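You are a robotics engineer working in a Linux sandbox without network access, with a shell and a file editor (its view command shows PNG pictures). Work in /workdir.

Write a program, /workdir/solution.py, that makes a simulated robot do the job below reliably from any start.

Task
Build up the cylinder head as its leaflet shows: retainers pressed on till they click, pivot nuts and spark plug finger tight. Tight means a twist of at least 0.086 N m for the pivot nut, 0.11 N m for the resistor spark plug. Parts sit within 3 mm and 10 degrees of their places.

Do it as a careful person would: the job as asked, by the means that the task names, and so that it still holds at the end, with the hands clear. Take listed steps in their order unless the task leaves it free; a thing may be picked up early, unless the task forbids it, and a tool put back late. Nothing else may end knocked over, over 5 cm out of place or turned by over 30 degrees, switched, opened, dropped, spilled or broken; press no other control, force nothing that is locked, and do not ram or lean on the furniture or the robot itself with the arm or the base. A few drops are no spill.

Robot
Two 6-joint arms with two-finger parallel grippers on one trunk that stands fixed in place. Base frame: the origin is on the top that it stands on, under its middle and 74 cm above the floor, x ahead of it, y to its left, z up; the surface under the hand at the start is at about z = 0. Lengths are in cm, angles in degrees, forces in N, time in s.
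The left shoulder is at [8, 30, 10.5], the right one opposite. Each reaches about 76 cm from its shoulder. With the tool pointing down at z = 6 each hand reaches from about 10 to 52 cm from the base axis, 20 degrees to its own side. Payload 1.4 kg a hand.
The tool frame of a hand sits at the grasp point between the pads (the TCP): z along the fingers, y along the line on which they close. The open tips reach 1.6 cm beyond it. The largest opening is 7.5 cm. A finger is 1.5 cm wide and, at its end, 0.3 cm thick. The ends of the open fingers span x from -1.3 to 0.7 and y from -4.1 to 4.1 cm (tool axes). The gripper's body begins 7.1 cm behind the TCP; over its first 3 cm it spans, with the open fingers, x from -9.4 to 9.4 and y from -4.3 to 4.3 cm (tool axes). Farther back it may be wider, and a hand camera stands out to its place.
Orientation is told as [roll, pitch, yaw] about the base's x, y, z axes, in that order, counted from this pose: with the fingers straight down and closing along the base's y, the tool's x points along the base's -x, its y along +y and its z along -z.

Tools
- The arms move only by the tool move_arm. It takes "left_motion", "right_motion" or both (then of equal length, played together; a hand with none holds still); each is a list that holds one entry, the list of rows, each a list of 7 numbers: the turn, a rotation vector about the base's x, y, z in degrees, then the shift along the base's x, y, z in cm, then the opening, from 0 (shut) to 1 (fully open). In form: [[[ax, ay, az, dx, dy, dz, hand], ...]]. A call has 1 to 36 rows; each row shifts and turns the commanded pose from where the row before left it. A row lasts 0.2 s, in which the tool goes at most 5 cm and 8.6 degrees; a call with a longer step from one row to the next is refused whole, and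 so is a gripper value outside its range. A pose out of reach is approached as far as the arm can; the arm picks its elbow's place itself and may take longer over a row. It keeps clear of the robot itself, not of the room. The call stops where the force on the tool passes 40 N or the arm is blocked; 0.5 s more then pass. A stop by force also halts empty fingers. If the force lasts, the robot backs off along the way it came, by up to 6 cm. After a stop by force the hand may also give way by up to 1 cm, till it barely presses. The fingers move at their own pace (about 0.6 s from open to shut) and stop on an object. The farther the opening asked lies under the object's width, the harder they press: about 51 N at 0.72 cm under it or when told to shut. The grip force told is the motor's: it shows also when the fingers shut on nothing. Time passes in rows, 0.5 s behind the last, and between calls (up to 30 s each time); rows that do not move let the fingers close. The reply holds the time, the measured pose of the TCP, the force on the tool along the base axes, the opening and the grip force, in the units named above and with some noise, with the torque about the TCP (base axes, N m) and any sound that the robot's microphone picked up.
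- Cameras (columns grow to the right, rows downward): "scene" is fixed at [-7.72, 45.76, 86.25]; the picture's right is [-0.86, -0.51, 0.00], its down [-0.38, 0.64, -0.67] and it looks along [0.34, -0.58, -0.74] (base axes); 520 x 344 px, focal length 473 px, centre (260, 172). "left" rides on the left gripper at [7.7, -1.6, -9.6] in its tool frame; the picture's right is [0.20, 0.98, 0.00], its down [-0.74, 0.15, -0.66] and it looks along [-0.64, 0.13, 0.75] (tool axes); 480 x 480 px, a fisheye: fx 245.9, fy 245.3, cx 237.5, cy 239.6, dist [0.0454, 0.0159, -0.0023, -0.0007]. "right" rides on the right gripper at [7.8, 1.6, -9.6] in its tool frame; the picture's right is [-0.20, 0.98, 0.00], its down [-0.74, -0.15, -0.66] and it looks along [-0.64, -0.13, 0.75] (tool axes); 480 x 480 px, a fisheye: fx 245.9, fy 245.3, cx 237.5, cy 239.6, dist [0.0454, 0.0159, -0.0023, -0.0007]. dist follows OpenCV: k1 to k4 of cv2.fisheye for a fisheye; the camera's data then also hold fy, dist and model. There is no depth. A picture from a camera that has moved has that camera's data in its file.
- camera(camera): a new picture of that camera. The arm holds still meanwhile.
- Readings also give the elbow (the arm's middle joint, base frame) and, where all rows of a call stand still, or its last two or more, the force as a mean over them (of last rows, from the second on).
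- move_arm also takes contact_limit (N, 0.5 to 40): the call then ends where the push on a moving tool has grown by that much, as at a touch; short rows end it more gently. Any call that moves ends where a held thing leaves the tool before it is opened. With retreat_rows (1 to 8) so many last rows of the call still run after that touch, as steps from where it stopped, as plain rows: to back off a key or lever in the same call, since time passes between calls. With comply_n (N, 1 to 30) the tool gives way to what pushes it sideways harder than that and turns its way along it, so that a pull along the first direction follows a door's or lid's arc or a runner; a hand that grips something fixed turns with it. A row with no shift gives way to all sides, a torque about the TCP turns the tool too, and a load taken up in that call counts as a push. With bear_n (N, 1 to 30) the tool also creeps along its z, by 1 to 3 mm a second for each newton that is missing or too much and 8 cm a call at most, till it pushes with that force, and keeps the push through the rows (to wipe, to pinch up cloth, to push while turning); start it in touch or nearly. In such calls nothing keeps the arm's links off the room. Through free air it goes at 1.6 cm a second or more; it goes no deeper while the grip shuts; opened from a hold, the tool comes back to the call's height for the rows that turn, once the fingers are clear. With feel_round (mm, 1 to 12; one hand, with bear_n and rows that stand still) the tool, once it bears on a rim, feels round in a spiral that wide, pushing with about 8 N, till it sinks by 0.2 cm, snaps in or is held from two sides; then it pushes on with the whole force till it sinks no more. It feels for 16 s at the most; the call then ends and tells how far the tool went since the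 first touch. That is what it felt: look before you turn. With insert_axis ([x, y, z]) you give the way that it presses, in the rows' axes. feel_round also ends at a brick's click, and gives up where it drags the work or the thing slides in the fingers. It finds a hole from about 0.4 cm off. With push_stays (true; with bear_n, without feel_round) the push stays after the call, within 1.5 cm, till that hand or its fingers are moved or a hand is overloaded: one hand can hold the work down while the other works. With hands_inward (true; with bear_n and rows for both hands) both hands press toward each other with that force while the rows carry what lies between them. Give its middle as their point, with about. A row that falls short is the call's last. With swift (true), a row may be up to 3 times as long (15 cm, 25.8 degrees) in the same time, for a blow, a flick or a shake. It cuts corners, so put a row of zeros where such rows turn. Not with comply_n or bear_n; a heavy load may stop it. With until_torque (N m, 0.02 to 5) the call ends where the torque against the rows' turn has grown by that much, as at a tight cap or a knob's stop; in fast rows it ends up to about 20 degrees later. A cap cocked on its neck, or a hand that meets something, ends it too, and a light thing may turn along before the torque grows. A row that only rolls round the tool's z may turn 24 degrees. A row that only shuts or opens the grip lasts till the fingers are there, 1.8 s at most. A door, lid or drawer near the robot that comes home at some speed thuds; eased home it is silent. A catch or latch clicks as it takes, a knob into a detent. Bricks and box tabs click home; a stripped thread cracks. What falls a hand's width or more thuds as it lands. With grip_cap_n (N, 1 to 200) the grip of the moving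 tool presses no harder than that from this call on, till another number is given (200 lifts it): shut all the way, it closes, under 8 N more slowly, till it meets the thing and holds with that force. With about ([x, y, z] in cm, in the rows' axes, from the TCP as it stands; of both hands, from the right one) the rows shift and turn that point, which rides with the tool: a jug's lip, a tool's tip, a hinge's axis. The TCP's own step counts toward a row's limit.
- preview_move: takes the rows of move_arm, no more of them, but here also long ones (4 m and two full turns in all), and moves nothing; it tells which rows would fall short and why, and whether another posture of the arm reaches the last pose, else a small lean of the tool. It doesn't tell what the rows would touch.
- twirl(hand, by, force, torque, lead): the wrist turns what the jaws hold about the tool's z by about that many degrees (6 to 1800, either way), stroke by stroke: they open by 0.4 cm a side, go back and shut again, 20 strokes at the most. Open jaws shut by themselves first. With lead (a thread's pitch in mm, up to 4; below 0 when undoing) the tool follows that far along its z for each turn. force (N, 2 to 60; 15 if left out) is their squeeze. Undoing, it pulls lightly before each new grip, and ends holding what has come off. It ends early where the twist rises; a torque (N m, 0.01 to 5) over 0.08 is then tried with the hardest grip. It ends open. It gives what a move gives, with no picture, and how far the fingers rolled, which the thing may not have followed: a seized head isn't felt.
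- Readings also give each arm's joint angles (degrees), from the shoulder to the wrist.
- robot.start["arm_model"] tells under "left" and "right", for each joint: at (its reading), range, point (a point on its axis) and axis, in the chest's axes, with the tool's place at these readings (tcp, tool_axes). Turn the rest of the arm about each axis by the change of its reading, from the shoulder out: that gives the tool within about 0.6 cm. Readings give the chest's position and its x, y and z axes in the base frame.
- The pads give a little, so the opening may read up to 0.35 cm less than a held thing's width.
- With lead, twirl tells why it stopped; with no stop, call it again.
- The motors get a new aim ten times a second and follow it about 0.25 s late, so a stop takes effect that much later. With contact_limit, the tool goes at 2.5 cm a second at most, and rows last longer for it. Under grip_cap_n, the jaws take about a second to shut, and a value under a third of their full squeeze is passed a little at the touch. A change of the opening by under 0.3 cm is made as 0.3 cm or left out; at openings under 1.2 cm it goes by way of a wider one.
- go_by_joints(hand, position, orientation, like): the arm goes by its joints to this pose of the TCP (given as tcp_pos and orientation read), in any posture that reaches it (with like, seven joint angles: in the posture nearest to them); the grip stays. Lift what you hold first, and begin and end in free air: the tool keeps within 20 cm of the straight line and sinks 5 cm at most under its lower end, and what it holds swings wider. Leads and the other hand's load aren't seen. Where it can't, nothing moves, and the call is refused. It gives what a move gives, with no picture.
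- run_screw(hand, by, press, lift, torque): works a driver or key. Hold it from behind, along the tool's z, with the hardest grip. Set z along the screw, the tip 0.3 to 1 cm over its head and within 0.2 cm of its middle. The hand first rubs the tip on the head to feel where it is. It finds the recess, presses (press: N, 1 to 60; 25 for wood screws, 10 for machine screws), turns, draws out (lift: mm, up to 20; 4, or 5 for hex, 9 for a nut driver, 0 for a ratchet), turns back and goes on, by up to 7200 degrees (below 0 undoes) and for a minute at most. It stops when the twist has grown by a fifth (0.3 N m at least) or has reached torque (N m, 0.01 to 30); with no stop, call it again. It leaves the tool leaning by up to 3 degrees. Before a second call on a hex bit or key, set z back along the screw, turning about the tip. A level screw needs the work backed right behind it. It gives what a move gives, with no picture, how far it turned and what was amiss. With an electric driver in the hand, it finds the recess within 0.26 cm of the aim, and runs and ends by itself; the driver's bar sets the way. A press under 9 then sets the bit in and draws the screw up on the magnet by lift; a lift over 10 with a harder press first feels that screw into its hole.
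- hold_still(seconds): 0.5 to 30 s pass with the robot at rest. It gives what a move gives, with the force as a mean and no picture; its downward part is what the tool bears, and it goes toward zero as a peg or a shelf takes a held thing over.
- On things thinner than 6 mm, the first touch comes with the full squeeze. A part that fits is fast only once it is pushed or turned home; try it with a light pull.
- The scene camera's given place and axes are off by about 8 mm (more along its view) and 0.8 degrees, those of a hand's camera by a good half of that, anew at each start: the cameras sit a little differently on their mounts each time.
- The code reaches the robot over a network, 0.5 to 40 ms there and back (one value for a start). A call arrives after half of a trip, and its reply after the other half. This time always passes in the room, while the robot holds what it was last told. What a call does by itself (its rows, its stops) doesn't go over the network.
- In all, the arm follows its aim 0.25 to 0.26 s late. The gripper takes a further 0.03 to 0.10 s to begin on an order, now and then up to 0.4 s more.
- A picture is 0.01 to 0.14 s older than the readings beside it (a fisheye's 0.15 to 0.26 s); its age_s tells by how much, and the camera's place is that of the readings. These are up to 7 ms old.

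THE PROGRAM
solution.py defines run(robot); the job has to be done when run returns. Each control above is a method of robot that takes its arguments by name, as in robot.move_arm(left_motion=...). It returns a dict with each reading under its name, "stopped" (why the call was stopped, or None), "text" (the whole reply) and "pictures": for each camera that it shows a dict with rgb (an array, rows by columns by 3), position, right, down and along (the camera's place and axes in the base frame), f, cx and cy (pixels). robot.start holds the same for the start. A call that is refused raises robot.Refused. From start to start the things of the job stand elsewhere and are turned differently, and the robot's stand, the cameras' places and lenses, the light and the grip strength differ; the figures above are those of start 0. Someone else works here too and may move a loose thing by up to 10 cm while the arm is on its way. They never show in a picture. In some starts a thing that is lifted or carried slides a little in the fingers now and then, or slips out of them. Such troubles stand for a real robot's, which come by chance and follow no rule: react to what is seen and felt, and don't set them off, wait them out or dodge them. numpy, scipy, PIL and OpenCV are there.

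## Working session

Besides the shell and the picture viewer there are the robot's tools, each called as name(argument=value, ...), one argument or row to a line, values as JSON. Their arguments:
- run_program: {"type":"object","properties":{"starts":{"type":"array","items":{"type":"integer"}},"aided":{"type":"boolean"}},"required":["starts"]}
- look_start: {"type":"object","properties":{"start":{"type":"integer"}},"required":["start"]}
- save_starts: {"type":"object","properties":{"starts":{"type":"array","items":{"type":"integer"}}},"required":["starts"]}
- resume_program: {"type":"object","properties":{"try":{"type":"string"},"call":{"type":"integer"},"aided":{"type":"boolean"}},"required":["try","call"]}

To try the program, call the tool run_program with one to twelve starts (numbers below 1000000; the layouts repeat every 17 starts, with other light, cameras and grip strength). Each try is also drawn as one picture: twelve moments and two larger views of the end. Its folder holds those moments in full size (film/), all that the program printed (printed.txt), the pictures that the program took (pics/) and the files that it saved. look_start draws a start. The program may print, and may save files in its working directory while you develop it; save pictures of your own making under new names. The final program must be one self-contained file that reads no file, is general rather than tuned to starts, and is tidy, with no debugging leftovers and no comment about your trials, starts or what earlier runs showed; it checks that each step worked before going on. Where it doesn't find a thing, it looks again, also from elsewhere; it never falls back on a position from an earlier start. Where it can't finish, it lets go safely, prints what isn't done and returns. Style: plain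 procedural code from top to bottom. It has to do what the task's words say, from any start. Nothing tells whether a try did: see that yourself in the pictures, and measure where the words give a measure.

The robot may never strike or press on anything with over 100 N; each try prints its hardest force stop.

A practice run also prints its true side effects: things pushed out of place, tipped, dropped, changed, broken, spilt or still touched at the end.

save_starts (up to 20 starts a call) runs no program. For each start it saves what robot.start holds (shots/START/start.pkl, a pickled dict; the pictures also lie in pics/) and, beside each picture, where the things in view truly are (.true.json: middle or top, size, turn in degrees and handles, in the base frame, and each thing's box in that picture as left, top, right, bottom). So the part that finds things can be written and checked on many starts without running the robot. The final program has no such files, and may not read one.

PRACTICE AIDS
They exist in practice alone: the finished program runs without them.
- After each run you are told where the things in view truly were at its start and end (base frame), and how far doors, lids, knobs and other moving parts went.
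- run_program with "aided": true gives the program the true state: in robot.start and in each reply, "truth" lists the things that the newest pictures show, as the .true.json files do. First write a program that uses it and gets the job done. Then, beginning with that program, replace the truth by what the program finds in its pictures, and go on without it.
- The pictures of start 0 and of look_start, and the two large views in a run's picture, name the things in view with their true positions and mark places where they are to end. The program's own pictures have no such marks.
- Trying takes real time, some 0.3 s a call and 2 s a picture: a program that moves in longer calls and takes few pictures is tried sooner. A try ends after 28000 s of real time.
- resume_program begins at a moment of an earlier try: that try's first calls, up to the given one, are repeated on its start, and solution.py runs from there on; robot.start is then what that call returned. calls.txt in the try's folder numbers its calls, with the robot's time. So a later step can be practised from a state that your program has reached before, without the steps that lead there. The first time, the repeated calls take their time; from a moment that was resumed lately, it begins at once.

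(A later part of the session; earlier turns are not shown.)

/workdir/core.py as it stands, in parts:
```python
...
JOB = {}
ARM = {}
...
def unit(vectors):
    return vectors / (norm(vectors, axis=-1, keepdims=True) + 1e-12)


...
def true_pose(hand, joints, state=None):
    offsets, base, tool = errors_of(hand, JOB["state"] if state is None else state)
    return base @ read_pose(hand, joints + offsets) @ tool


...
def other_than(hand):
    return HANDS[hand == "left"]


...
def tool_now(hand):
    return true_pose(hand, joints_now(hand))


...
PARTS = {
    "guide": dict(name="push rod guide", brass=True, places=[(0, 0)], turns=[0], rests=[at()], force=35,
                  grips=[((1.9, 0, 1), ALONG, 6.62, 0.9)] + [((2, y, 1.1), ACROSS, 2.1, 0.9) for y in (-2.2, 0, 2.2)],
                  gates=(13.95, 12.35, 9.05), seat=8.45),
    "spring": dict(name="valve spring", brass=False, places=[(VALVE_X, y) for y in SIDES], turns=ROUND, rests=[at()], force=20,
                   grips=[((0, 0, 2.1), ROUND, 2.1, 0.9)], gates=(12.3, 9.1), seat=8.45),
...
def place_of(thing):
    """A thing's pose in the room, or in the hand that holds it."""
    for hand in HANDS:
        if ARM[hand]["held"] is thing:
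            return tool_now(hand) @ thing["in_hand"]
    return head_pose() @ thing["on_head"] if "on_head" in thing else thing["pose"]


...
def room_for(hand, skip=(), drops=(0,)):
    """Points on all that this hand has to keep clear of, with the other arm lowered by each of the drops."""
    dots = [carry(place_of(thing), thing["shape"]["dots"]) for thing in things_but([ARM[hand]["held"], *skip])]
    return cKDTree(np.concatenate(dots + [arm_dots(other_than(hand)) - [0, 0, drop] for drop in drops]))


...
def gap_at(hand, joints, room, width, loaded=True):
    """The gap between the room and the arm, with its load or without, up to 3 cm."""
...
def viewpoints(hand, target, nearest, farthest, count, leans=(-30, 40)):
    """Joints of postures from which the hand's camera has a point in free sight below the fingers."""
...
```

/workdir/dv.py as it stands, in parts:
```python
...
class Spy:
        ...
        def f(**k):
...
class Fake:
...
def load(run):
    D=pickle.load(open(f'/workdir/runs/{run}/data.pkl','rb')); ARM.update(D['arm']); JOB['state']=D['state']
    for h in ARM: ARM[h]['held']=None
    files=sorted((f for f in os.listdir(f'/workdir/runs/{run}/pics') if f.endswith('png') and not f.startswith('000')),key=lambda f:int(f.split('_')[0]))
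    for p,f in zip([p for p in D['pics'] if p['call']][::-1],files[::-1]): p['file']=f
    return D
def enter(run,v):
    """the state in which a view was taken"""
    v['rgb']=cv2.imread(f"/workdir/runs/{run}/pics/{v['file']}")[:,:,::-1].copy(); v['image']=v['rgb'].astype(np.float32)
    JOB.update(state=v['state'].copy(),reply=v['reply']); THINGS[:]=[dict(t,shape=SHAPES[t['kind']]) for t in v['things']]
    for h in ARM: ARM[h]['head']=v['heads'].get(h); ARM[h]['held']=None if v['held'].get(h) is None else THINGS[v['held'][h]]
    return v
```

```bash
cd /workdir && cat src/e_find.py; sed -n '1,/^PARTS/p' src/b_shapes.py
```

```text
# ---------------------------------------------------------------- finding things

def onto_level(view, pixels, height):
    """Where the lines of sight through pixels meet a level."""
    camera = camera_of(view)
    rays = to_rays(view, pixels) @ camera[:3, :3].T
    return camera[:3, 3] + rays * ((height - camera[2, 3]) / np.minimum(rays[:, 2:], -1e-3))


def colours_on_table(view, skip=()):
    """Where a picture should show bare table, and how much lighter, redder and yellower than the wood each pixel is."""
    grid = np.stack(np.meshgrid(np.arange(1.5, 480, 4), np.arange(1.5, 480, 4)), axis=-1).reshape(-1, 2)
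    places = onto_level(view, grid, 0.5)
    seen = carry(inv(camera_of(view)), places)
    bare = in_picture(view, grid) & (norm(seen, axis=1) < 60) & (places[:, 0] > -4) & (places[:, 0] < 66) & (abs(places[:, 1]) < 57)
    bare[bare] = unhidden(seen[bare], screens_in(view, skip, 0.5))
    bare = bare.reshape(120, 120)
    red, green, blue = cv2.split(np.log(cv2.GaussianBlur(view["image"], (0, 0), 0.8) + 8))
    colours = np.dstack([(red + green + blue) / 3, red - green, green - blue])
    coarse = cv2.resize(colours, (120, 120), interpolation=cv2.INTER_AREA)
    wood = np.median(coarse[bare | ~bare.any()], axis=0)
    for _ in range(3):
        weights = (bare * np.exp(-0.5 * (((coarse - wood) / [0.5, 0.1, 0.08]) ** 2).sum(axis=2)) + 1e-6)[..., None]
        wood = cv2.GaussianBlur(coarse * weights, (0, 0), 8) / cv2.GaussianBlur(weights, (0, 0), 8)[..., None]
    return bare.repeat(4, axis=0).repeat(4, axis=1), colours - cv2.resize(wood, (480, 480))


def patches(mask, least):
    """The pixels of each connected patch in a mask, the largest first."""
    count, labels, stats, _ = cv2.connectedComponentsWithStats(mask.astype(np.uint8))
    return [np.argwhere(labels == k)[:, ::-1] for k in 1 + np.argsort(-stats[1:, 4]) if stats[k, 4] >= least]


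def silhouette(view, form, pose):
    mask, pixels = np.zeros((480, 480), np.uint8), to_pixels(view, carry(pose, form["corners"]))
    for corners in np.split(pixels, form["splits"]):
        cv2.fillConvexPoly(mask, cv2.convexHull((corners * 16).round().astype(np.int32)), 1, cv2.LINE_8, 4)
    return mask > 0


def metal_in(colours, brass):
    """The pixels of brass, or those of steel."""
    light, red, yellow = cv2.split(colours)
    glare = (light > 0.2) & (red < -0.1) & (yellow > red + 0.02)
    mask = (yellow > 0.13) | glare if brass else ((yellow < -0.11) & ~glare) | ((light < -0.9) & (yellow < 0.05))
    return cv2.morphologyEx(mask.astype(np.uint8), cv2.MORPH_CLOSE, np.ones((5, 5))) > 0


def trust_on_table(kind, pose):
    """A part on the table may shift and, unless it is round, turn."""
    turn = 0.1 if kind in ("spring", "retainer") and abs(pose[2, 2]) > 0.9 else 15
    return trust_in(at(*-carry(pose, [SHAPES[kind]["middle"]])[0]) @ pose, 2, 2, 0.005, 0.1, 0.1, turn)


def recognise(view, patch, metal, bare, brass):
    """The part that explains a patch of metal best: its merit, kind and pose."""
    camera, screens, found = camera_of(view), screens_in(view, loose_things()), [(0, None, None)]
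    for kind, rest in [(kind, rest) for kind, part in PARTS.items() if part["brass"] == brass for rest in part["rests"]]:
        form, trust = SHAPES[kind], trust_on_table(kind, rest)
        middle = carry(rest, [form["middle"]])[0]
        place = onto_level(view, [patch.mean(axis=0)], middle[2])[0]
        turns = ROUND[:1] if len(PARTS[kind]["turns"]) > 1 and abs(rest[2, 2]) > 0.9 else ROUND
        guesses = inv(camera) @ at(*place[:2]) @ rz(turns) @ at(*-middle[:2]) @ rest
        if 0.3 < len(patch) / (silhouette(view, form, guesses[0]).sum() + 1) < 3:
            pose, score, _ = search(view, form, guesses, trust, screens, 6, count=4, gap=1.5)
            drawn = silhouette(view, form, pose)
            around = cv2.dilate(drawn.astype(np.uint8), np.ones((11, 11))) > 0
            around[patch[:, 1], patch[:, 0]] = True
            overlap = (drawn & metal & bare).sum() / (((drawn | metal & around) & bare).sum() + 1)
            found.append(((score + overlap) * (shown_share(view, form, pose, screens) > 0.88), kind, camera @ pose))
    return max(found, key=lambda result: result[0])


def blueness_in(view):
    """How much bluer than the wood each pixel is."""
    red, _, blue = cv2.split(cv2.GaussianBlur(view["image"], (0, 0), 1) + 10)
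    return (np.log(blue / red) - np.median(np.log(blue / red))) * (blue > 25)


def spot_head(view):
    """Seeks the head by the rim of its blue plate. Gives its pose in the camera's frame and that pose's weight, or None."""
    camera, form, blue = camera_of(view), SHAPES["head"], blueness_in(view) > 0.85
    rim = rounded(-8.9, 4.8, 6.1, 0.3, 0.8)[[3, 10, 17, 24]]
    rim = np.linspace(rim, np.roll(rim, 1, axis=0), 12).reshape(-1, 3)
    blueness, guesses = cv2.GaussianBlur(blue.astype(np.float32), (0, 0), 2), []
    shifts = at(*np.mgrid[-11:11:0.7, -11:11:0.7].reshape(2, -1))
    for patch in patches(blue, 150)[:2]:
        place = onto_level(view, [patch.mean(axis=0)], 0.8)[0]
        for yaw in range(0, 360, 10):
            poses = inv(camera) @ at(*place[:2]) @ shifts @ rz(yaw) @ at(2)
            near = rim[unhidden(carry(poses[len(poses) // 2], rim + [0, 0, 0.3]), [(form, poses[len(poses) // 2], -0.2)])]
            pixels = to_pixels(view, carry(poses, near).reshape(-1, 3)).reshape(len(poses), -1, 2)
            scores = cv2.remap(blueness, pixels.astype(np.float32), None, cv2.INTER_LINEAR).sum(axis=1)
            guesses.append((scores.max(), poses[scores.argmax()]))
    guesses = [guess for _, guess in sorted(guesses, key=lambda guess: -guess[0])[:20]]
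    if not guesses:
        return None
    screens = screens_in(view, things_of("head"))
    pose, score, told = search(view, form, guesses, within(3, 3, 2, 3, 3, 10), screens, 12, (5, 3, 2, 1, 0.6), 12, 3)
    return (pose, told) if score > 0.55 and shown_share(view, form, pose, screens) > 0.7 else None


def spot_leaflet(view):
    """Seeks the leaflet round the largest white patches. Gives its pose in the camera's frame, or None."""
    white = (blueness_in(view) > 0.42) & (view["image"][..., 0] > np.median(view["image"][..., 0]))
    white = cv2.morphologyEx(white.astype(np.uint8), cv2.MORPH_OPEN, np.ones((5, 5)))
    camera, form = camera_of(view), SHAPES["leaflet"]
    guesses = [inv(camera) @ at(*onto_level(view, [patch.mean(axis=0)], 12)[0, :2]) @ rz(yaw) @ at(x, y)
               for patch in patches(white, 2000)[:2] for yaw, x, y in product(range(-40, 41, 10), (-3, 2, 7), (-6, 0, 6))]
    if not guesses:
        return None
    screens = screens_in(view, things_of("leaflet"))
    pose, score, _ = search(view, form, guesses, within(9, 9, 2, 2, 2, 10), screens, 30, (8, 5, 3, 2, 1, 0.6), 10, 4)
    return pose if score > 0.65 and shown_share(view, form, pose, screens) > 0.6 else None


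def spot_stand(view):
    """Seeks the stand for the rods round each dark patch that may be its spare hole. Gives its score and pose."""
    (bare, colours), camera, screens = colours_on_table(view), camera_of(view), screens_in(view)
    form, guesses = SHAPES["stand"], []
    for patch in patches(bare & (colours[..., 0] < -0.45) & (colours[..., 2] > -0.1), 25)[:8]:
        place = onto_level(view, [patch.mean(axis=0)], 2.6)[0]
        if 0.6 < len(patch) * (norm(place - camera[:3, 3]) / view["f"]) ** 2 < 2.5:
            guesses += list(inv(camera) @ at(*place[:2]) @ rz(np.arange(0, 360, 6)) @ at(0, 6.6))
    guesses = [guess for guess in guesses if shown_share(view, form, guess, screens) > 0.8]
    if not guesses:
        return 0.0, None
    pose, score, _ = search(view, form, guesses, within(1, 1, 0.02, 0.1, 0.1, 5), screens, 1.5)
    return score, camera @ pose


def sharpness(view, points):
    """How well a view shows each point on the table, from 0 (hidden or far) to 1."""
    camera = camera_of(view)
    seen = carry(inv(camera), points)
    distance = norm(seen, axis=1)
    merit = ((42 - distance) / 18).clip(0, 1) * (((camera[2, 3] - points[:, 2]) / distance - 0.5) / 0.25).clip(0, 1)
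    merit *= in_picture(view, (to_pixels(view, seen) - 240) * 1.12 + 240)
    merit[merit > 0] *= unhidden(seen[merit > 0], screens_in(view, loose_things(), 1.0))
    return merit


def scan(view):
    """Brings the list of loose parts up to date by a view. Gives the places of all the metal that it shows."""
    (bare, colours), eye, places = colours_on_table(view, loose_things()), camera_of(view)[:3, 3], [np.full(3, 999.0)]
    for brass in (True, False):
        metal = metal_in(colours, brass)
        for patch in patches(metal & bare, 12):
            place = onto_level(view, [patch.mean(axis=0)], 0.8)[0]
            distance = norm(place - eye)
            if not 0.6 < len(patch) * (distance / view["f"]) ** 2 < 60:
                continue
            places.append(place)
            if distance < 34 and eye[2] - 0.8 > 0.65 * distance:
                merit, kind, pose = recognise(view, patch, metal, bare, brass)
                if merit > 1.3:
                    middle = carry(pose, [SHAPES[kind]["middle"]])[0]
                    rivals = [thing for thing in loose_things() if norm((middle_of(thing) - middle)[:2]) < 1.9]
                    if all(merit > thing["merit"] for thing in rivals):
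                        THINGS[:] = things_but(rivals)
                        add_thing(kind, pose=pose, merit=merit, tried=[])
    for thing in loose_things():
        middle = middle_of(thing) * [1, 1, 0] + [0, 0, 0.8]
        if norm(places - middle, axis=1).min() > 3.5 and sharpness(view, middle[None])[0] > 0.4:
            forget(thing)
    return places


# ---------------------------------------------------------------- shapes

UNSEEN, ANY, DARK, GREY, STEEL, BRASS, WIRE = range(7)
DECK = 8.42
STUD_TOP = 13.94
SIDES = (-2.1, 2.1)
VALVE_X, ROD_X, PLUG_X = -2.5, 2.0, -7.2
ROD_LENGTH = 11.5
PITCH = 0.125
ROD_HOLES = (-2.2, 2.2)
MOUNT = {
    "left": from_axes([7.8, -1.6, -9.65], [[0.203, 0.979, 0], [-0.738, 0.153, -0.657], [-0.643, 0.133, 0.754]]),
    "right": from_axes([7.8, 1.6, -9.65], [[-0.203, 0.979, 0], [-0.738, -0.153, -0.657], [-0.643, -0.133, 0.754]]),
}


def ring(radius, z, x=0.0, y=0.0, corners=20):
    angle = np.arange(corners) * 2 * np.pi / corners
    return np.c_[x + radius * np.cos(angle), y + radius * np.sin(angle), np.full(corners, z)]


def drum(radius, low, high, x=0.0, y=0.0, corners=20):
    return np.r_[ring(radius, low, x, y, corners), ring(radius, high, x, y, corners)]


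def block(x0, x1, y0, y1, z0, z1):
    return np.array([[x, y, z] for x in (x0, x1) for y in (y0, y1) for z in (z0, z1)], float)


def rounded(x0, x1, half, radius, z):
    centres = [(x1 - radius, half - radius), (x0 + radius, half - radius),
               (x0 + radius, radius - half), (x1 - radius, radius - half)]
    return np.concatenate([np.roll(ring(radius, z, x, y, 24), -6 * k, axis=0)[:7] for k, (x, y) in enumerate(centres)])


def shape(solids, loops=()):
    """Convex solids (corners, look of the outline, look of the creases) and flat loops (corners, look)."""
    ends, normals, looks, owners, planes = [], [], [], [], []
    for owner, (corners, outline, crease) in enumerate(solids):
        hull = ConvexHull(corners)
        for i, neighbours in enumerate(hull.neighbors):
            for k, j in enumerate(neighbours):
                bend = hull.equations[i, :3] @ hull.equations[j, :3]
                if j > i and bend < 0.99999:
                    ends.append(corners[np.delete(hull.simplices[i], k)])
                    normals.append(hull.equations[[i, j], :3])
                    looks.append([outline, crease if bend < 0.75 else UNSEEN])
                    owners.append(owner)
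        planes.append(hull.equations[np.unique(hull.equations.round(5), axis=0, return_index=True)[1]])
    for corners, look in loops:
        normal = unit(np.cross(corners[1] - corners[0], corners[len(corners) // 2] - corners[0]))
        for pair in zip(corners, np.roll(corners, -1, axis=0)):
            ends.append(pair)
            normals.append([normal, normal])
            looks.append([UNSEEN, look])
            owners.append(-1)
    dots = np.concatenate([np.linspace(a, b, int(norm(b - a) / 0.5) + 2) for a, b in ends])
    middle = (dots.min(axis=0) + dots.max(axis=0)) / 2
    return dict(ends=np.array(ends), normals=np.array(normals), looks=np.array(looks), owners=np.array(owners),
                planes=np.concatenate(planes), firsts=np.cumsum([0] + [len(p) for p in planes[:-1]]),
                outlines=np.array([solid[1] for solid in solids]), corners=np.concatenate([s[0] for s in solids]),
                dots=thinned(dots, 0.45),
                splits=np.cumsum([len(solid[0]) for solid in solids[:-1]], dtype=int),
                middle=middle, radius=norm(dots - middle, axis=1).max())


def head_shape():
    """Origin on the table between the studs, x toward the holes for the push rods."""
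    top = rounded(-8.8, 4.4, 5.5, 1.4, DECK)
    solids = [(np.r_[top, top - [0, 0, 0.25]], UNSEEN, UNSEEN),
              (np.r_[rounded(-8.7, 4.3, 5.4, 1.4, DECK - 0.1), rounded(-8.7, 4.3, 5.4, 1.4, 2.4)], UNSEEN, UNSEEN),
              (block(-9.15, 5.1, -6.55, 6.55, 0, 1), GREY, UNSEEN)]
    loops = [(top, GREY), (ring(0.71, DECK, PLUG_X), DARK), (ring(1.3, DECK, PLUG_X, corners=28), ANY),
             (rounded(-4.19, 3.46, 4.18, 1, DECK + 0.45), ANY), (rounded(-4.61, 3.88, 4.6, 1.42, DECK + 0.45), ANY)]
    for y in SIDES:
        solids += [(drum(0.58, DECK, 12.29, 0, y), DARK, UNSEEN), (drum(0.415, 12.29, STUD_TOP, 0, y), DARK, UNSEEN),
                   (drum(0.745, DECK, 9.09, VALVE_X, y), ANY, UNSEEN), (drum(0.3, DECK, 10.5, VALVE_X, y), ANY, UNSEEN),
                   (drum(0.26, 10.5, 12.31, VALVE_X, y), ANY, UNSEEN)]
        loops.append((ring(0.418, DECK, ROD_X, y), DARK))
    return shape(solids, loops)


def guide_shape():
    """Origin between the holes for the studs, x toward the channel."""
    solids = [(block(-0.96, 0.965, -3.31, 3.31, 0, 0.21), BRASS, UNSEEN),
              (block(0.965, 3.035, -3.31, 3.31, 1.36, 1.61), BRASS, ANY),
              (block(0.965, 1.165, -3.31, 3.31, 0, 1.36), BRASS, UNSEEN),
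              (block(2.835, 3.035, -3.31, 3.31, 0, 1.36), BRASS, UNSEEN)]
    return shape(solids, [(ring(0.64, 0.21, 0, y), ANY) for y in SIDES] + [(ring(0.376, 1.61, ROD_X, y), DARK) for y in SIDES])


def rocker_shape():
    """Origin under the hole, x toward the dome for the push rod."""
    half = np.r_[ring(0.88, 0, ROD_X, corners=16)[:5], [[-1.2, 0.92, 0], [-3.06, 0.62, 0]]]
    plate = np.r_[half, half * [1, -1, 1]]
    wall = np.array([[x, y, z] for y in (0.78, 0.9)
                     for x, z in ((-1.09, 0.76), (-1.09, 1.38), (-0.72, 1.69), (0.76, 1.69), (2.01, 1.07), (2.01, 0.76))])
    lug = block(-2.95, -1.92, 0.38, 0.62, 0, 0.49)
    solids = [np.r_[plate + [0, 0, 0.49], plate + [0, 0, 0.76]], wall, wall * [1, -1, 1], lug, lug * [1, -1, 1],
              np.r_[ring(0.57, 0.76, ROD_X), ring(0.43, 1.04, ROD_X), ring(0.17, 1.19, ROD_X)], drum(0.66, 0.1, 0.49, ROD_X)]
    pad = block(-3.03, -2.03, -0.45, 0.45, 0.79, 0.79)[[0, 4, 6, 2]]
    return shape([(corners, STEEL, UNSEEN) for corners in solids], [(ring(0.43, 0.76), DARK), (pad, ANY)])


def rod_shape():
    end = np.r_[ring(0.1, 0.02, corners=12), ring(0.23, 0.1, corners=12), ring(0.3, 0.3, corners=12)]
    return shape([(np.r_[end, [0, 0, ROD_LENGTH] - end], ANY, UNSEEN)])


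@lru_cache(None)
def coil_shape(phase):
    """The gleam along a spring's wire: six turns, of which the outer ones are closed."""
    turn = np.arange(0, 2161, 30)
    height = np.interp(turn, [0, 260, 400, 1760, 1900, 2160], [0.09, 0.21, 0.375, 2.505, 2.67, 2.79])
    cuts = carry(rz(turn + phase) @ at(0.92, 0, height) @ rx(90), ring(0.08, 0, corners=6))
    form = shape([(np.r_[first, last], WIRE, UNSEEN) for first, last in zip(cuts, cuts[1:])])
    lengthwise = norm(form["ends"][:, 0] - form["ends"][:, 1], axis=1) > 0.3
    return dict(form, **{key: form[key][lengthwise] for key in ("ends", "normals", "looks", "owners")})


def leaflet_shape():
    """An easel of card; x points away from the reader."""
    corners = np.array([[x, y, z] for y in (-21.15, 21.15) for x, z in ((-9.62, 0.08), (5.2, 26.45), (9.6, 0))])
    form = shape([(corners, UNSEEN, UNSEEN)], [(corners[[0, 1, 4, 3]], GREY)])
    front = np.linspace(np.linspace(corners[0], corners[1], 20), np.linspace(corners[3], corners[4], 20), 29)
    return dict(form, dots=np.r_[form["dots"], front.reshape(-1, 3)])


SHAPES = {
    "head": head_shape(),
    "leaflet": leaflet_shape(),
    "shoulder": shape([(block(-3.6, 3.6, -10, 10, 0, 0.8), UNSEEN, UNSEEN), (drum(5.2, 0, 14), UNSEEN, UNSEEN),
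                       (drum(7.4, 8, 16), UNSEEN, UNSEEN)]),
    "mast": shape([(drum(5.4, 0, 3.5), UNSEEN, UNSEEN), (drum(3.2, 0, 8), UNSEEN, UNSEEN),
                   (drum(5.2, 8, 50, corners=12), UNSEEN, UNSEEN)]),
    "link": shape([(block(-4.5, 4.5, -4.5, 4.5, -4, 30), UNSEEN, UNSEEN)]),
    "stand": shape([(block(-1.6, 1.6, -8.4, 4.05, 0, 2.6), ANY, ANY), (block(-1.58, 1.58, -9.55, 5.2, 0, 0.1), ANY, UNSEEN)],
                   [(ring(0.37, 2.6, 0, y), DARK) for y in ROD_HOLES] + [(ring(0.7, 2.6, 0, -6.6), DARK)]),
    "guide": guide_shape(),
    "rocker": rocker_shape(),
    "rod": rod_shape(),
    "spring": shape([(drum(1.02, 0.05, 2.95), GREY, UNSEEN)]),
    "retainer": shape([(np.r_[drum(1.09, 0.54, 0.84), drum(1.03, 0.48, 0.9)], BRASS, UNSEEN), (drum(0.68, 0, 0.5), BRASS, UNSEEN)],
                      [(ring(0.35, 0.9), ANY)]),
    "nut": shape([(carry(rz(30), drum(0.866, 1.16, 2.36, corners=6)), BRASS, ANY),
                  (np.r_[ring(0.57, 0), drum(0.665, 0.3, 1.16)], BRASS, UNSEEN)],
                 [(ring(0.425, 0)[::-1], DARK), (ring(0.425, 2.36), DARK)]),
    "plug": shape([(drum(0.69, 0, 1.19), DARK, UNSEEN), (drum(1.015, 1.19, 1.95), ANY, UNSEEN),
                   (drum(1.03, 1.95, 3.05), UNSEEN, UNSEEN), (np.r_[ring(0.65, 3.05), ring(0.59, 6.38)], GREY, UNSEEN),
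                   (drum(0.23, 6.38, 7.3), ANY, UNSEEN)]),
}


@lru_cache(128)
def hand_shape(width):
    """The gripper in the tool's frame at an opening, with its camera."""
    def section(z, front, back, inner, outer, outer_back):
        return np.array([[front, inner, z], [front, outer, z], [back, inner, z], [back, outer_back, z]])

    tip, middle = section(1.455, 0.603, -0.575, 0.008, 0.289, 0.289), section(-0.943, 0.561, -2.654, 0.069, 0.707, 0.5)
    root = section(-5.1, 0.632, -6.469, 0.36, 2.339, 1.5)
    finger = [(np.r_[tip, middle], DARK), (np.r_[middle, root], DARK), (block(-6, 0.9, 0.1, 2.6, -7.4, -4.8), UNSEEN)]
    solids = [((corners + [0, width / 2, 0]) * [1, side, 1], look, UNSEEN) for side in (1, -1) for corners, look in finger]
    return shape(solids + [(block(-9.4, 0.6, -4.6, 4.6, -10, -6.6), UNSEEN, UNSEEN),
                           (drum(2.833, -17, -9.8, -4.4, corners=40), DARK, UNSEEN)])


# ---------------------------------------------------------------- the parts and their places

ALONG, ACROSS, ROUND = (0, 180), (90, 270), np.arange(0, 360, 15)

# rests: how a part lies on the table. grips: where the pads meet it in its first rest, the tool's turns, the width
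# and how far the pads' point lies beyond the tool's; the first grip is the one to fit it with. gates: the heights at
# which it may catch on its way down. seat: the height at which it is let go.
PARTS = {
```

```bash
cd /workdir && cat > t_watch.py <<'E'
import sys,pickle
from dv import *
import dv
def check(run):
    D=load(run); start=pickle.load(open(f'runs/{run}/ck0.pkl','rb'))[4]
    JOB.update(robot=Fake(start),floor=3,random=np.random.default_rng(0))
    for v in D['pics']:
        if v['tag']=='insert' and v['call']:
            enter(run,v); hand=v['hand']; thing=ARM[hand]['held']
            if not thing: continue
            part=PARTS[thing['kind']]; depth=part['gates'][0]+.55-part['seat']+1
            other=other_than(hand)
            target = place_of(thing)[:3, 3] - [0, 0, 1]
            sight, room = unit(target - (tool_now(hand) @ ARM[hand]["mount"])[:3, 3]), room_for(other, drops=(-3, 0, depth / 2, depth))
            room0=room_for(other,drops=())
            postures = viewpoints(other, target, 17, 30, 8000, (0, 65))
            rays = target - (true_pose(other, postures) @ ARM[other]["mount"])[:, :3, 3]
            merits = norm(np.cross(sight, unit(rays)), axis=1) ** 2 / norm(rays, axis=1) * (abs(unit(rays)[:, 2] + 0.5) < 0.25)
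            o=np.argsort(-merits); o=o[merits[o]>0]
            g=np.array([gap_at(other,postures[k],room,7.5) for k in o]); g0=np.array([gap_at(other,postures[k],room0,7.5) for k in o])
            print(run,v['call'],hand,thing['kind'],len(postures),len(o),'free150',(g[:150]>2).sum(),'all',(g>2).sum(),'>.5',(g>.5).sum(),'static',(g0>2).sum(),'best',round(merits[o[0]],3),'best free',merits[o][g>2][:1].round(3),merits[o][g>.5][:1].round(3))
for r in sys.argv[1:]: check(r)
E
OMP_NUM_THREADS=1 python t_watch.py 030_start28 030_start36 030_start33 2>&1 | cut -c1-150
```

```text
030_start28 80 left guide 1507 1129 free150 0 all 38 >.5 112 static 1017 best 0.061 best free [0.04] [0.04]
030_start28 114 right spring 1793 1243 free150 0 all 65 >.5 142 static 1061 best 0.055 best free [0.04] [0.04]
030_start28 144 left spring 1650 1190 free150 0 all 56 >.5 131 static 952 best 0.06 best free [0.04] [0.04]
030_start28 170 left retainer 1739 1230 free150 0 all 58 >.5 151 static 1073 best 0.061 best free [0.04] [0.04]
030_start28 206 left retainer 1669 1255 free150 0 all 88 >.5 185 static 1072 best 0.061 best free [0.04] [0.04]
030_start28 277 right rod 2016 1362 free150 0 all 69 >.5 176 static 946 best 0.056 best free [0.04] [0.04]
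030_start28 315 right rod 2071 1448 free150 0 all 83 >.5 223 static 1076 best 0.057 best free [0.04] [0.04]
030_start36 89 left guide 1418 1078 free150 1 all 36 >.5 122 static 1020 best 0.056 best free [0.04] [0.04]
030_start36 131 left spring 1643 1215 free150 1 all 82 >.5 162 static 1108 best 0.057 best free [0.04] [0.04]
030_start36 158 left spring 1558 1152 free150 1 all 77 >.5 145 static 1048 best 0.056 best free [0.04] [0.04]
030_start36 187 left retainer 1736 1277 free150 0 all 84 >.5 184 static 1215 best 0.056 best free [0.04] [0.04]
030_start36 225 left retainer 1545 1197 free150 0 all 91 >.5 189 static 1138 best 0.057 best free [0.04] [0.04]
030_start36 268 left rod 1861 1388 free150 0 all 103 >.5 237 static 1091 best 0.057 best free [0.04] [0.05]
030_start33 155 left guide 1615 1190 free150 1 all 31 >.5 112 static 1137 best 0.056 best free [0.04] [0.04]
030_start33 207 right spring 1607 1171 free150 1 all 43 >.5 106 static 1081 best 0.055 best free [0.04] [0.04]
030_start33 258 left spring 1761 1239 free150 0 all 31 >.5 90 static 1132 best 0.057 best free [0.04] [0.04]
030_start33 286 right retainer 1682 1260 free150 0 all 57 >.5 142 static 1182 best 0.057 best free [0.04] [0.04]
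030_start33 331 left retainer 1762 1302 free150 0 all 90 >.5 199 static 1245 best 0.057 best free [0.04] [0.04]
030_start33 376 right rod 1720 1237 free150 0 all 83 >.5 177 static 961 best 0.057 best free [0.04] [0.04]
030_start33 418 right rod 1808 1344 free150 1 all 64 >.5 154 static 1095 best 0.056 best free [0.04] [0.04]
030_start33 476 right rod 1833 1334 free150 0 all 103 >.5 204 static 1079 best 0.058 best free [0.04] [0.04]
030_start33 503 right rocker 1396 1045 free150 5 all 49 >.5 122 static 1020 best 0.057 best free [0.04] [0.04]
030_start33 548 right rocker 1402 1014 free150 5 all 34 >.5 84 static 983 best 0.057 best free [0.04] [0.04]
030_start33 629 right nut 1489 1133 free150 1 all 401 >.5 603 static 1084 best 0.058 best free [0.05] [0.06]
030_start33 773 right nut 1471 1090 free150 7 all 613 >.5 828 static 1056 best 0.057 best free [0.05] [0.05]
030_start33 953 right plug 2123 1456 free150 0 all 139 >.5 298 static 961 best 0.057 best free [0.04] [0.06]
```

```bash
cd /workdir && grep -v 'NO WAY' runs/030_start38/log.txt | sed -n '/step 1 /,$p' | grep -v locate | cut -c1-210 | head -70
```

```text
=== step 1 spring (-2.5, -2.1) call 121 t 254.9 cpu 36
[121] choose_move spring (-2.50,-2.10) -> (5.29,right,443,None) at [38.68  6.32  1.5 ] lean 15 tilt 0 w 2.1 
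[121] choose_move spring (-2.50,-2.10) -> (5.37,left,49,None) at [31.81 25.76  1.5 ] lean 25 tilt 0 w 2.1 
[124]   see_on_table right spring 25 -> True 0.71 [38.36  6.52  1.5 ] 
[126]   see_on_table right spring 8 -> True 0.61 [38.45  6.46  1.5 ] 
[130]   feel_table right spring -> True 3.43 
[131]   see_on_table right spring 5 -> True 0.65 [38.6   6.3   1.63] 
[136]   ! move_arm pick/rise ['stopped in row 5 (right hand): the held thing left the tool; the commanded pose is now the measured one']
[136] pick right spring 443 -> True F [-1.6, -1.9, -1.4] w 0.0 T[38.8, 10.3, 1.1] y2.0 t90 z[-0.2, 2.4] (4s)
[137] empty_hand right -> None  
[259] survey (spring) [38.53  6.04  6.52] -> None 
      plug [19.98 -1.61  0.97] 1.64 T[20.4, -1.6, 0.9] y-104.0 t92 z[-0.1, 2.0]
      retainer [40.06 14.57  0.45] 1.78 T[20.2, -16.2, 0.5] y-61.0 t0 z[0.0, 0.9]
      retainer [ 19.27 -16.06   0.45] 1.75 T[20.2, -16.2, 0.5] y-61.0 t0 z[0.0, 0.9]
      nut [ 46.17 -30.82   0.75] 1.55 T[46.6, -30.5, 0.8] y166.0 t90 z[0.0, 1.5]
      spring [32.51 26.03  1.5 ] 1.64 T[32.6, 25.9, 1.5] y100.0 t0 z[0.0, 3.0]
      nut [ 35.82 -33.57   0.75] 1.55 T[36.6, -33.5, 0.8] y-53.0 t90 z[0.0, 1.5]
      rocker [45.93 -9.62  0.85] 1.71 T[46.5, -9.3, 0.9] y110.0 t0 z[0.0, 1.7]
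      rocker [26.14 10.02  0.85] 1.73 T[26.3, 9.9, 0.9] y-66.0 t0 z[0.0, 1.7] (36s)
[259] choose_move spring (-2.50,-2.10) -> (5.37,left,49,None) at [32.51 26.03  1.5 ] lean 25 tilt 0 w 2.1 
[262]   see_on_table left spring 25 -> True 0.68 [32.48 26.17  1.5 ] 
[264]   see_on_table left spring 8 -> True 0.67 [32.52 26.35  1.5 ] 
[268]   feel_table left spring -> True 2.65 
[269]   see_on_table left spring 5 -> True 0.63 [32.38 26.15  1.65] 
[275] pick left spring 49 -> True F [-1.3, -0.8, -2.3] w 2.0 T[32.7, 25.9, 4.8] y100.0 t0 z[3.3, 6.3] (3s)
[277]  watch left 5.40 -> False  
[291]  pass_gates left [-2.5  -2.1   8.45] False -> True  
[294]  see_seated left spring False -> ([-0.02 -0.03  0.09 -1.09 -1.47 -2.75],0.68) T[34.5, -6.1, 10.0] y52.0 t0 z[8.5, 11.5] 
[294] insert left (-2.50,-2.10) -> True  (3s)
=== step 2 spring (-2.5, 2.1) call 294 t 730.7 cpu 84
[329]     ! move_arm survey/next_view/park/travel ["left hand out of reach, approached as far as the arm can: row 5 (row 5: the arm would meet the robot's body; short by 1.7 cm and 5.0 degrees)"]
[410] survey (spring) [36.62 -4.15  0.  ] -> None 
      plug [19.98 -1.61  0.97] 1.64 T[20.4, -1.6, 0.9] y-104.0 t92 z[-0.1, 2.0]
      retainer [40.06 14.57  0.45] 1.78 T[40.4, 14.7, 0.5] y40.0 t0 z[0.0, 0.9]
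      nut [ 35.82 -33.57   0.75] 1.55 T[36.6, -33.5, 0.8] y-53.0 t90 z[0.0, 1.5]
      rocker [45.93 -9.62  0.85] 1.71 T[46.5, -9.3, 0.9] y110.0 t0 z[0.0, 1.7]
      rocker [26.14 10.02  0.85] 1.73 T[26.3, 9.9, 0.9] y-66.0 t0 z[0.0, 1.7]
      retainer [ 19.37 -16.3    0.45] 1.79 T[20.2, -16.2, 0.5] y-61.0 t0 z[0.0, 0.9]
      nut [ 46.06 -30.74   0.75] 1.60 T[46.6, -30.5, 0.8] y166.0 t90 z[0.0, 1.5]
      spring [38.72 10.2   1.5 ] 1.38 T[38.8, 10.3, 1.1] y2.0 t90 z[-0.2, 2.4] (47s)
[410] choose_move spring (-2.50,2.10) -> (5.14,right,462,None) at [38.72 10.2   1.5 ] lean 20 tilt 0 w 2.1 
[413]   see_on_table right spring 25 -> True 0.36 [38.3   9.67  1.5 ] 
[415]   see_on_table right spring 8 -> False 0.33 [38.3   9.67  1.5 ] T[38.8, 10.3, 1.1] y2.0 t90 z[-0.2, 2.4] 
[416] pick right spring 462 -> False F [-2.0, -3.3, -1.9] w 3.28 T[38.8, 10.3, 1.1] y2.0 t90 z[-0.2, 2.4] (2s)
[481] survey (spring) [38.3   9.67  1.5 ] -> None 
      plug [19.98 -1.61  0.97] 1.64 T[20.4, -1.6, 0.9] y-104.0 t92 z[-0.1, 2.0]
      nut [ 35.82 -33.57   0.75] 1.55 T[36.6, -33.5, 0.8] y-53.0 t90 z[0.0, 1.5]
      rocker [45.93 -9.62  0.85] 1.71 T[46.5, -9.3, 0.9] y110.0 t0 z[0.0, 1.7]
      rocker [26.14 10.02  0.85] 1.73 T[26.3, 9.9, 0.9] y-66.0 t0 z[0.0, 1.7]
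      retainer [ 19.37 -16.3    0.45] 1.79 T[20.2, -16.2, 0.5] y-61.0 t0 z[0.0, 0.9]
      retainer [40.06 14.79  0.45] 1.83 T[40.4, 14.7, 0.5] y40.0 t0 z[0.0, 0.9]
      nut [ 46.   -31.1    0.75] 1.61 T[46.6, -30.5, 0.8] y166.0 t90 z[0.0, 1.5]
      spring [38.71  9.41  1.5 ] 1.35 T[38.8, 10.3, 1.1] y2.0 t90 z[-0.2, 2.4] (21s)
[481] choose_move spring (-2.50,2.10) -> (5.09,right,462,None) at [38.71  9.41  1.5 ] lean 20 tilt 0 w 2.1 
[484]   see_on_table right spring 25 -> True 0.34 [38.56 10.88  1.5 ] 
[486]   see_on_table right spring 8 -> False 0.35 [38.56 10.88  1.5 ] T[38.8, 10.3, 1.1] y2.0 t90 z[-0.2, 2.4] 
[487] pick right spring 462 -> False F [-1.6, -4.2, -1.5] w 3.28 T[38.8, 10.3, 1.1] y2.0 t90 z[-0.2, 2.4] (2s)
[518] survey (spring) [38.56 10.88  1.5 ] -> None 
      plug [19.98 -1.61  0.97] 1.64 T[20.4, -1.6, 0.9] y-104.0 t92 z[-0.1, 2.0]
      nut [ 35.82 -33.57   0.75] 1.55 T[36.6, -33.5, 0.8] y-53.0 t90 z[0.0, 1.5]
      rocker [45.93 -9.62  0.85] 1.71 T[46.5, -9.3, 0.9] y110.0 t0 z[0.0, 1.7]
      rocker [26.14 10.02  0.85] 1.73 T[26.3, 9.9, 0.9] y-66.0 t0 z[0.0, 1.7]
      retainer [ 19.37 -16.3    0.45] 1.79 T[20.2, -16.2, 0.5] y-61.0 t0 z[0.0, 0.9]
      retainer [40.06 14.79  0.45] 1.83 T[40.4, 14.7, 0.5] y40.0 t0 z[0.0, 0.9]
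      nut [ 46.   -31.1    0.75] 1.61 T[46.6, -30.5, 0.8] y166.0 t90 z[0.0, 1.5]
      spring [38.72  9.65  1.5 ] 1.35 T[38.8, 10.3, 1.1] y2.0 t90 z[-0.2, 2.4] (9s)
[518] choose_move spring (-2.50,2.10) -> (5.10,right,462,None) at [38.72  9.65  1.5 ] lean 20 tilt 0 w 2.1 
[521]   see_on_table right spring 25 -> False 0.36 [38.72  9.65  1.5 ] T[38.8, 10.3, 1.1] y2.0 t90 z[-0.2, 2.4] 
[522] pick right spring 462 -> False F [-2.3, -3.8, -1.0] w 3.28 T[38.8, 10.3, 1.1] y2.0 t90 z[-0.2, 2.4] 
[529] survey (spring) [38.72  9.65  1.5 ] -> None 
```

```bash
cd /workdir && grep -v 'NO WAY' runs/030_start30/log.txt | sed -n '1,/step 5 /p' | grep -v -E 'locate|see_seated|empty_hand' | cut -c1-210 | head -110
```

```text
[46] find_head -> <14> [25.8   5.69 -0.36] [array([49.57, -3.66])]  (10s)
[46] find_stand <14> -> True [array([ 29.9 , -14.43]), array([ 29.92, -10.03])] T[31.1, -9.7, 6.1] y-90.0 t2 z[0.4, 11.9] T[31.1, -14.1, 6.1] y-90.0 t2 z[0.4, 11.9] (6s)
[84]     ! move_arm survey/next_view/park/travel ["right hand out of reach, approached as far as the arm can: row 9 (row 9: the arm would meet the robot's body; short by 0.4 cm and 2.0 degrees)"]
[178] survey {} [25.8   5.69  0.  ] <14> -> None 
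      spring [36.07  3.67  1.5 ] 1.68 T[37.4, 4.0, 1.5] y132.0 t0 z[0.0, 3.0]
      nut [ 34.38 -12.87   0.75] 1.62 T[35.8, -12.6, 0.8] y-161.0 t90 z[0.0, 1.5]
      rocker [ 20.7  -22.65   0.85] 1.63 T[22.2, -22.4, 0.9] y26.0 t0 z[0.0, 1.7]
      nut [10.15 16.22  0.75] 1.60 T[11.6, 16.4, 0.8] y71.0 t90 z[0.0, 1.5]
      guide [40.34 24.57  0.81] 1.63 T[41.5, 24.4, 0.8] y-68.0 t0 z[0.0, 1.7]
      retainer [29.17 22.41  0.45] 1.81 T[30.4, 22.3, 0.5] y-118.0 t0 z[0.0, 0.9]
      spring [23.34 21.55  1.5 ] 1.63 T[24.7, 21.4, 1.5] y19.0 t0 z[0.0, 3.0]
      retainer [-1.93 21.52  0.45] 1.77 T[-0.6, 21.2, 0.5] y15.0 t0 z[0.0, 0.9] (78s)
=== step 0 guide (0, 0) call 178 t 538.9 cpu 94
[178] choose_move guide (0,0) -> (9.44,left,30,None) at [40.34 24.57  0.81] lean 10 tilt 0 w 6.62 
[180]   see_on_table left guide 25 -> True 0.72 [40.52 24.45  0.81] 
[182]   see_on_table left guide 8 -> True 0.72 [40.52 24.33  0.81] 
[185]   feel_table left guide -> True 1.18 
[186]   see_on_table left guide 5 -> True 0.72 [40.42 24.22  1.12] 
[192] pick left guide 30 -> True F [0.0, -1.6, -1.5] w 6.57 T[41.5, 24.2, 3.8] y-68.0 t1 z[2.9, 4.6] 
[194]  watch left 7.05 -> False  
[204]  pass_gates left [0.   0.   8.45] False -> True  
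[207] insert left (0,0) -> True  
=== step 1 spring (-2.5, -2.1) call 207 t 585.4 cpu 97
[207] choose_move spring (-2.50,-2.10) -> (4.72,left,370,None) at [36.07  3.67  1.5 ] lean 10 tilt 0 w 2.1 
[207] choose_move spring (-2.50,-2.10) -> (4.71,left,28,None) at [23.34 21.55  1.5 ] lean 10 tilt 0 w 2.1 
[209]   see_on_table left spring 25 -> True 0.70 [23.67 21.56  1.5 ] 
[211]   see_on_table left spring 8 -> True 0.71 [23.59 21.53  1.5 ] 
[213]   feel_table left spring -> True 2.86 
[214]   see_on_table left spring 5 -> True 0.71 [23.62 21.54  1.59] 
[218] pick left spring 28 -> True F [-0.2, -0.9, -1.2] w 2.01 T[24.9, 21.4, 4.9] y20.0 t0 z[3.4, 6.4] (3s)
[220]  watch left 5.40 -> False  
[229]  pass_gates left [-2.5  -2.1   8.45] False -> True  
[232] insert left (-2.50,-2.10) -> True  (2s)
=== step 2 spring (-2.5, 2.1) call 232 t 628.8 cpu 104
[232] choose_move spring (-2.50,2.10) -> (4.65,left,370,None) at [36.07  3.67  1.5 ] lean 10 tilt 0 w 2.1 
[234]   see_on_table left spring 25 -> True 0.63 [36.21  3.76  1.5 ] 
[236]   see_on_table left spring 8 -> True 0.65 [36.09  3.68  1.5 ] 
[239]   feel_table left spring -> True 2.26 
[240]   see_on_table left spring 5 -> True 0.59 [36.11  3.66  1.63] 
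[246] pick left spring 370 -> True F [-0.1, 0.2, -0.3] w 1.98 T[37.6, 4.0, 3.3] y136.0 t0 z[1.8, 4.8] (3s)
[248]  watch left 5.40 -> False  
[274]  pass_gates left [-2.5   2.1   8.45] False -> False  
[297]  pass_gates left [-2.5   2.1   8.45] False -> False  
[321]  pass_gates left [-2.5   2.1   8.45] False -> False  
[342]  pass_gates left [-2.5   2.1   8.45] False -> False  
[363]  pass_gates left [-2.5   2.1   8.45] False -> False  
[364] insert left (-2.50,2.10) -> False  (19s)
[369]   see_on_table left spring 15 -> True 0.60 [ 15.15 -10.44   1.5 ] 
[369]  set_down left [ 14. -10.   0.] -> True  
[369] choose_move spring (-2.50,2.10) -> (4.66,left,352,None) at [ 15.15 -10.44   1.5 ] lean 10 tilt 0 w 2.1 
[371]   see_on_table left spring 25 -> True 0.69 [ 14.86 -10.27   1.5 ] 
[373]   see_on_table left spring 8 -> True 0.64 [ 14.67 -10.36   1.5 ] 
[377]   feel_table left spring -> True 2.40 
[378]   see_on_table left spring 5 -> True 0.58 [ 14.69 -10.36   1.54] 
[384] pick left spring 352 -> True F [-0.1, -0.6, -0.6] w 2.04 T[16.3, -10.0, 4.7] y134.0 t0 z[3.2, 6.2] (3s)
[386]  watch left 5.40 -> False  
[398]  pass_gates left [-2.5   2.1   8.45] False -> True  
[401] insert left (-2.50,2.10) -> True  (4s)
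=== step 3 retainer (-2.5, -2.1) call 401 t 979.9 cpu 135
[401] choose_move retainer (-2.50,-2.10) -> (4.63,left,424,None) at [29.17 22.41  0.45] lean 10 tilt 0 w 2.2 
[401] choose_move retainer (-2.50,-2.10) -> (6.13,left,272,None) at [-1.93 21.52  0.45] lean 30 tilt 0 w 2.2 (2s)
[403]   see_on_table left retainer 25 -> False 0.26 [29.17 22.41  0.45] T[36.1, 21.7, 0.5] y-117.0 t0 z[0.0, 0.9] 
[404] pick left retainer 424 -> False F [-1.1, -0.5, -0.3] w 3.33 T[36.1, 21.7, 0.5] y-117.0 t0 z[0.0, 0.9] 
[408] survey (retainer) [29.17 22.41  0.45] -> None 
      nut [ 34.38 -12.87   0.75] 1.62 T[35.8, -12.6, 0.8] y-161.0 t90 z[0.0, 1.5]
      rocker [ 20.7  -22.65   0.85] 1.63 T[22.2, -22.4, 0.9] y26.0 t0 z[0.0, 1.7]
      nut [10.15 16.22  0.75] 1.60 T[11.6, 16.4, 0.8] y71.0 t90 z[0.0, 1.5]
      retainer [-1.93 21.52  0.45] 1.77 T[-0.6, 21.2, 0.5] y15.0 t0 z[0.0, 0.9]
      retainer [35.02 21.72  0.45] 1.72 T[36.1, 21.7, 0.5] y-117.0 t0 z[0.0, 0.9] 
[408] choose_move retainer (-2.50,-2.10) -> (6.13,left,272,None) at [-1.93 21.52  0.45] lean 30 tilt 0 w 2.2 (2s)
[408] choose_move retainer (-2.50,-2.10) -> (4.63,left,424,None) at [35.02 21.72  0.45] lean 10 tilt 0 w 2.2 
[410]   see_on_table left retainer 25 -> True 0.75 [35.09 21.54  0.45] 
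[412]   see_on_table left retainer 8 -> True 0.74 [35.05 21.56  0.45] 
[416]   feel_table left retainer -> True 1.49 
[417]   see_on_table left retainer 5 -> True 0.76 [34.97 21.54  0.71] 
[423] pick left retainer 424 -> True F [-0.9, -0.1, -1.7] w 2.04 T[36.5, 21.6, 3.9] y-119.0 t0 z[3.4, 4.3] 
[425]  watch left 2.65 -> False  
[444]  pass_gates left [-2.5 -2.1 11.2] False -> False  
[473]  pass_gates left [-2.5 -2.1 11.2] False -> False  
[490]  pass_gates left [-2.5 -2.1 11.2] False -> False  
[510]  pass_gates left [-2.5 -2.1 11.2] False -> False  
[528]  pass_gates left [-2.5 -2.1 11.2] False -> True  
[531] insert left (-2.50,-2.10) -> True  (5s)
[545]  ! move_arm press ['stopped in row 3 (left hand): the force on the tool passed its limit at 41 N (the readings are from after the stop); the commanded pose is now the measured one']
[558]  ! move_arm press ['heard: snap']
[560] press left (-2.50,-2.10) -> True  
=== step 4 retainer (-2.5, 2.1) call 560 t 1255.1 cpu 150
[560] choose_move retainer (-2.50,2.10) -> (6.19,left,272,None) at [-1.93 21.52  0.45] lean 30 tilt 0 w 2.2 (2s)
[560] pick left retainer 272 -> False F [-1.1, 2.2, -0.8] w 1.14 T[24.5, 3.9, 11.6] y-113.0 t0 z[11.1, 12.0] 
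[560] choose_move retainer (-2.50,2.10) -> (6.86,left,366,None) at [-1.93 21.52  0.45] lean 10 tilt 0 w 2.2 (2s)
[562]   see_on_table left retainer 25 -> True 0.76 [-1.93 21.18  0.45] 
[564]   see_on_table left retainer 8 -> True 0.76 [-1.87 21.17  0.45] 
[570]   feel_table left retainer -> True 1.68 
[571]   see_on_table left retainer 5 -> False 0.37 [-1.92 21.2   0.58] T[-1.7, 20.8, 0.5] y11.0 t0 z[0.0, 0.9] 
[574] pick left retainer 366 -> False F [0.4, 0.3, -0.8] w 3.42 T[-1.7, 20.8, 0.5] y11.0 t0 z[0.0, 0.9] 
[589] survey (retainer) [-1.92 21.2   0.58] -> None 
      nut [ 34.38 -12.87   0.75] 1.62 T[35.8, -12.6, 0.8] y-161.0 t90 z[0.0, 1.5]
      rocker [ 20.7  -22.65   0.85] 1.63 T[22.2, -22.4, 0.9] y26.0 t0 z[0.0, 1.7]
      retainer [-3.41 20.94  0.45] 1.48 T[-1.7, 20.8, 0.5] y11.0 t0 z[0.0, 0.9]
      rocker [ 12.97 -20.28   0.85] 1.64 T[14.6, -19.8, 0.9] y25.0 t0 z[0.0, 1.7]
      nut [10.11 16.2   0.75] 1.62 T[11.6, 16.4, 0.8] y71.0 t90 z[0.0, 1.5] (12s)
[589] choose_move retainer (-2.50,2.10) -> (4.70,left,189,None) at [-3.41 20.94  0.45] lean 5 tilt 0 w 2.2 
[593]   see_on_table left retainer 25 -> True 0.79 [-3.35 20.9   0.45] 
[595]   see_on_table left retainer 8 -> True 0.74 [-3.31 20.89  0.45] 
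[601]   feel_table left retainer -> True 1.99 
[602]   see_on_table left retainer 5 -> True 0.74 [-3.25 20.86  0.64] 
[610] pick left retainer 189 -> False F [0.3, 0.9, -1.1] w 3.36 T[-1.8, 20.7, 0.5] y11.0 t0 z[0.0, 0.9] 
[610] choose_move retainer (-2.50,2.10) -> (4.71,left,369,None) at [-3.25 20.86  0.64] lean 5 tilt 0 w 2.2 
[614]   see_on_table left retainer 25 -> True 0.74 [-3.19 20.64  0.64] 
[616]   see_on_table left retainer 8 -> True 0.74 [-3.16 20.6   0.64] 
```

```bash
cd /workdir && cat runs/030_start37/log.txt | cut -c1-200; cat show.py; python - <<'E'
import pickle
D=pickle.load(open('runs/030_start37/data.pkl','rb'))
for v in D['pics']: print(v['call'],v['hand'],v['tag'],[(f[0],round(f[2],2)) for f in v['fits']])
E
```

```text
[41] find_head -> None [27.41 -9.59 -0.94] [array([ 54.16, -13.12])] T[54.2, -12.2, 13.3] y-97.0 t0 z[0.0, 26.5] (7s)
[41] empty_hand left -> None  
[41] empty_hand right -> None  
Not done: push rod guide, valve spring, valve spring, spring retainer, spring retainer, push rod, push rod, rocker arm, rocker arm, pivot nut, pivot nut, spark plug
END calls 42 pics 19 t 75.4 cpu 7
"""show.py RUN calls cols [crop radius] -> v/a.png ; calls: python expr of call numbers, or a:b"""
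from dv import *
run=sys.argv[1]; D=load(run); P=D['pics']; a=sys.argv[2]; cols=int(sys.argv[3]); R=int(sys.argv[4]) if len(sys.argv)>4 else 0
P=[p for p in P if int(a.split(':')[0])<=p['call']<=int(a.split(':')[1])] if ':' in a else [p for p in P if p['call'] in list(eval(a+','))]
I=[]; S=400 if cols>3 else 480
for v in P:
    enter(run,v); im=v['rgb'][:,:,::-1]; k=4 if R else 2; im=cv2.resize(im,None,fx=k,fy=k,interpolation=cv2.INTER_CUBIC); c=np.array([240,300.])
    for kind,pose,score in v['fits']:
        if kind=='hand' or kind=='coil' and score<max(f[2] for f in v['fits'] if f[0]=='coil'): continue
        kind=kind.replace('coil','spring')
        e=edge_points(v,SHAPES[kind],pose,[],2.5 if R else 3)
        if not os.environ.get('BARE'):
            for p in e['pixels']: cv2.circle(im,tuple(((p+.5)*k-.5).round().astype(int).tolist()),1,(0,255,0) if kind=='head' else (0,0,255),-1)
        if len(e['pixels']): c=e['pixels'].mean(0)
    if R:
        c=c.clip(R,480-R).astype(int); im=im[(c[1]-R)*k:(c[1]+R)*k,(c[0]-R)*k:(c[0]+R)*k]
    im=cv2.resize(im,(S,S),interpolation=cv2.INTER_AREA)
    cv2.putText(im,f"{v['call']} {v['hand'][0]} {v['tag']} "+' '.join(f'{s:.2f}' for _,_,s in v['fits'][-3:]),(3,S-6),0,.45,(0,255,255),1); I.append(im)
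I+=[0*I[0]]*(-len(I)%cols)
cv2.imwrite('/workdir/v/a.png',np.vstack([np.hstack(I[k:k+cols]) for k in range(0,len(I),cols)]))
0 left  [('hand', np.float64(0.84))]
0 right  [('hand', np.float64(0.78))]
8 left find_head/look_out [('head', np.float64(0.79)), ('leaflet', np.float64(0.85))]
10 left find_head/calibrate_arm [('head', np.float64(0.77))]
12 left find_head/calibrate_arm [('head', np.float64(0.78))]
14 left find_head/calibrate_arm [('head', np.float64(0.7))]
16 left find_head/calibrate_arm [('head', np.float64(0.75))]
18 left find_head/calibrate_arm [('head', np.float64(0.73))]
20 left find_head/calibrate_arm [('head', np.float64(0.71))]
22 left find_head/calibrate_arm [('head', np.float64(0.79))]
25 right find_head/look_out [('head', np.float64(0.28)), ('leaflet', np.float64(0.44))]
27 right find_head/look_out [('leaflet', np.float64(0.86))]
29 right find_head/look_out []
31 right find_head/look_out [('head', np.float64(0.55))]
33 right find_head/look_out []
35 right find_head/look_out []
37 right find_head/look_out []
39 right find_head/look_out []
41 right find_head/look_out []
```

```bash
cd /workdir && rm -f v/a.png; python show.py 030_start37 25:39 4
```

```text
(no output)
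```

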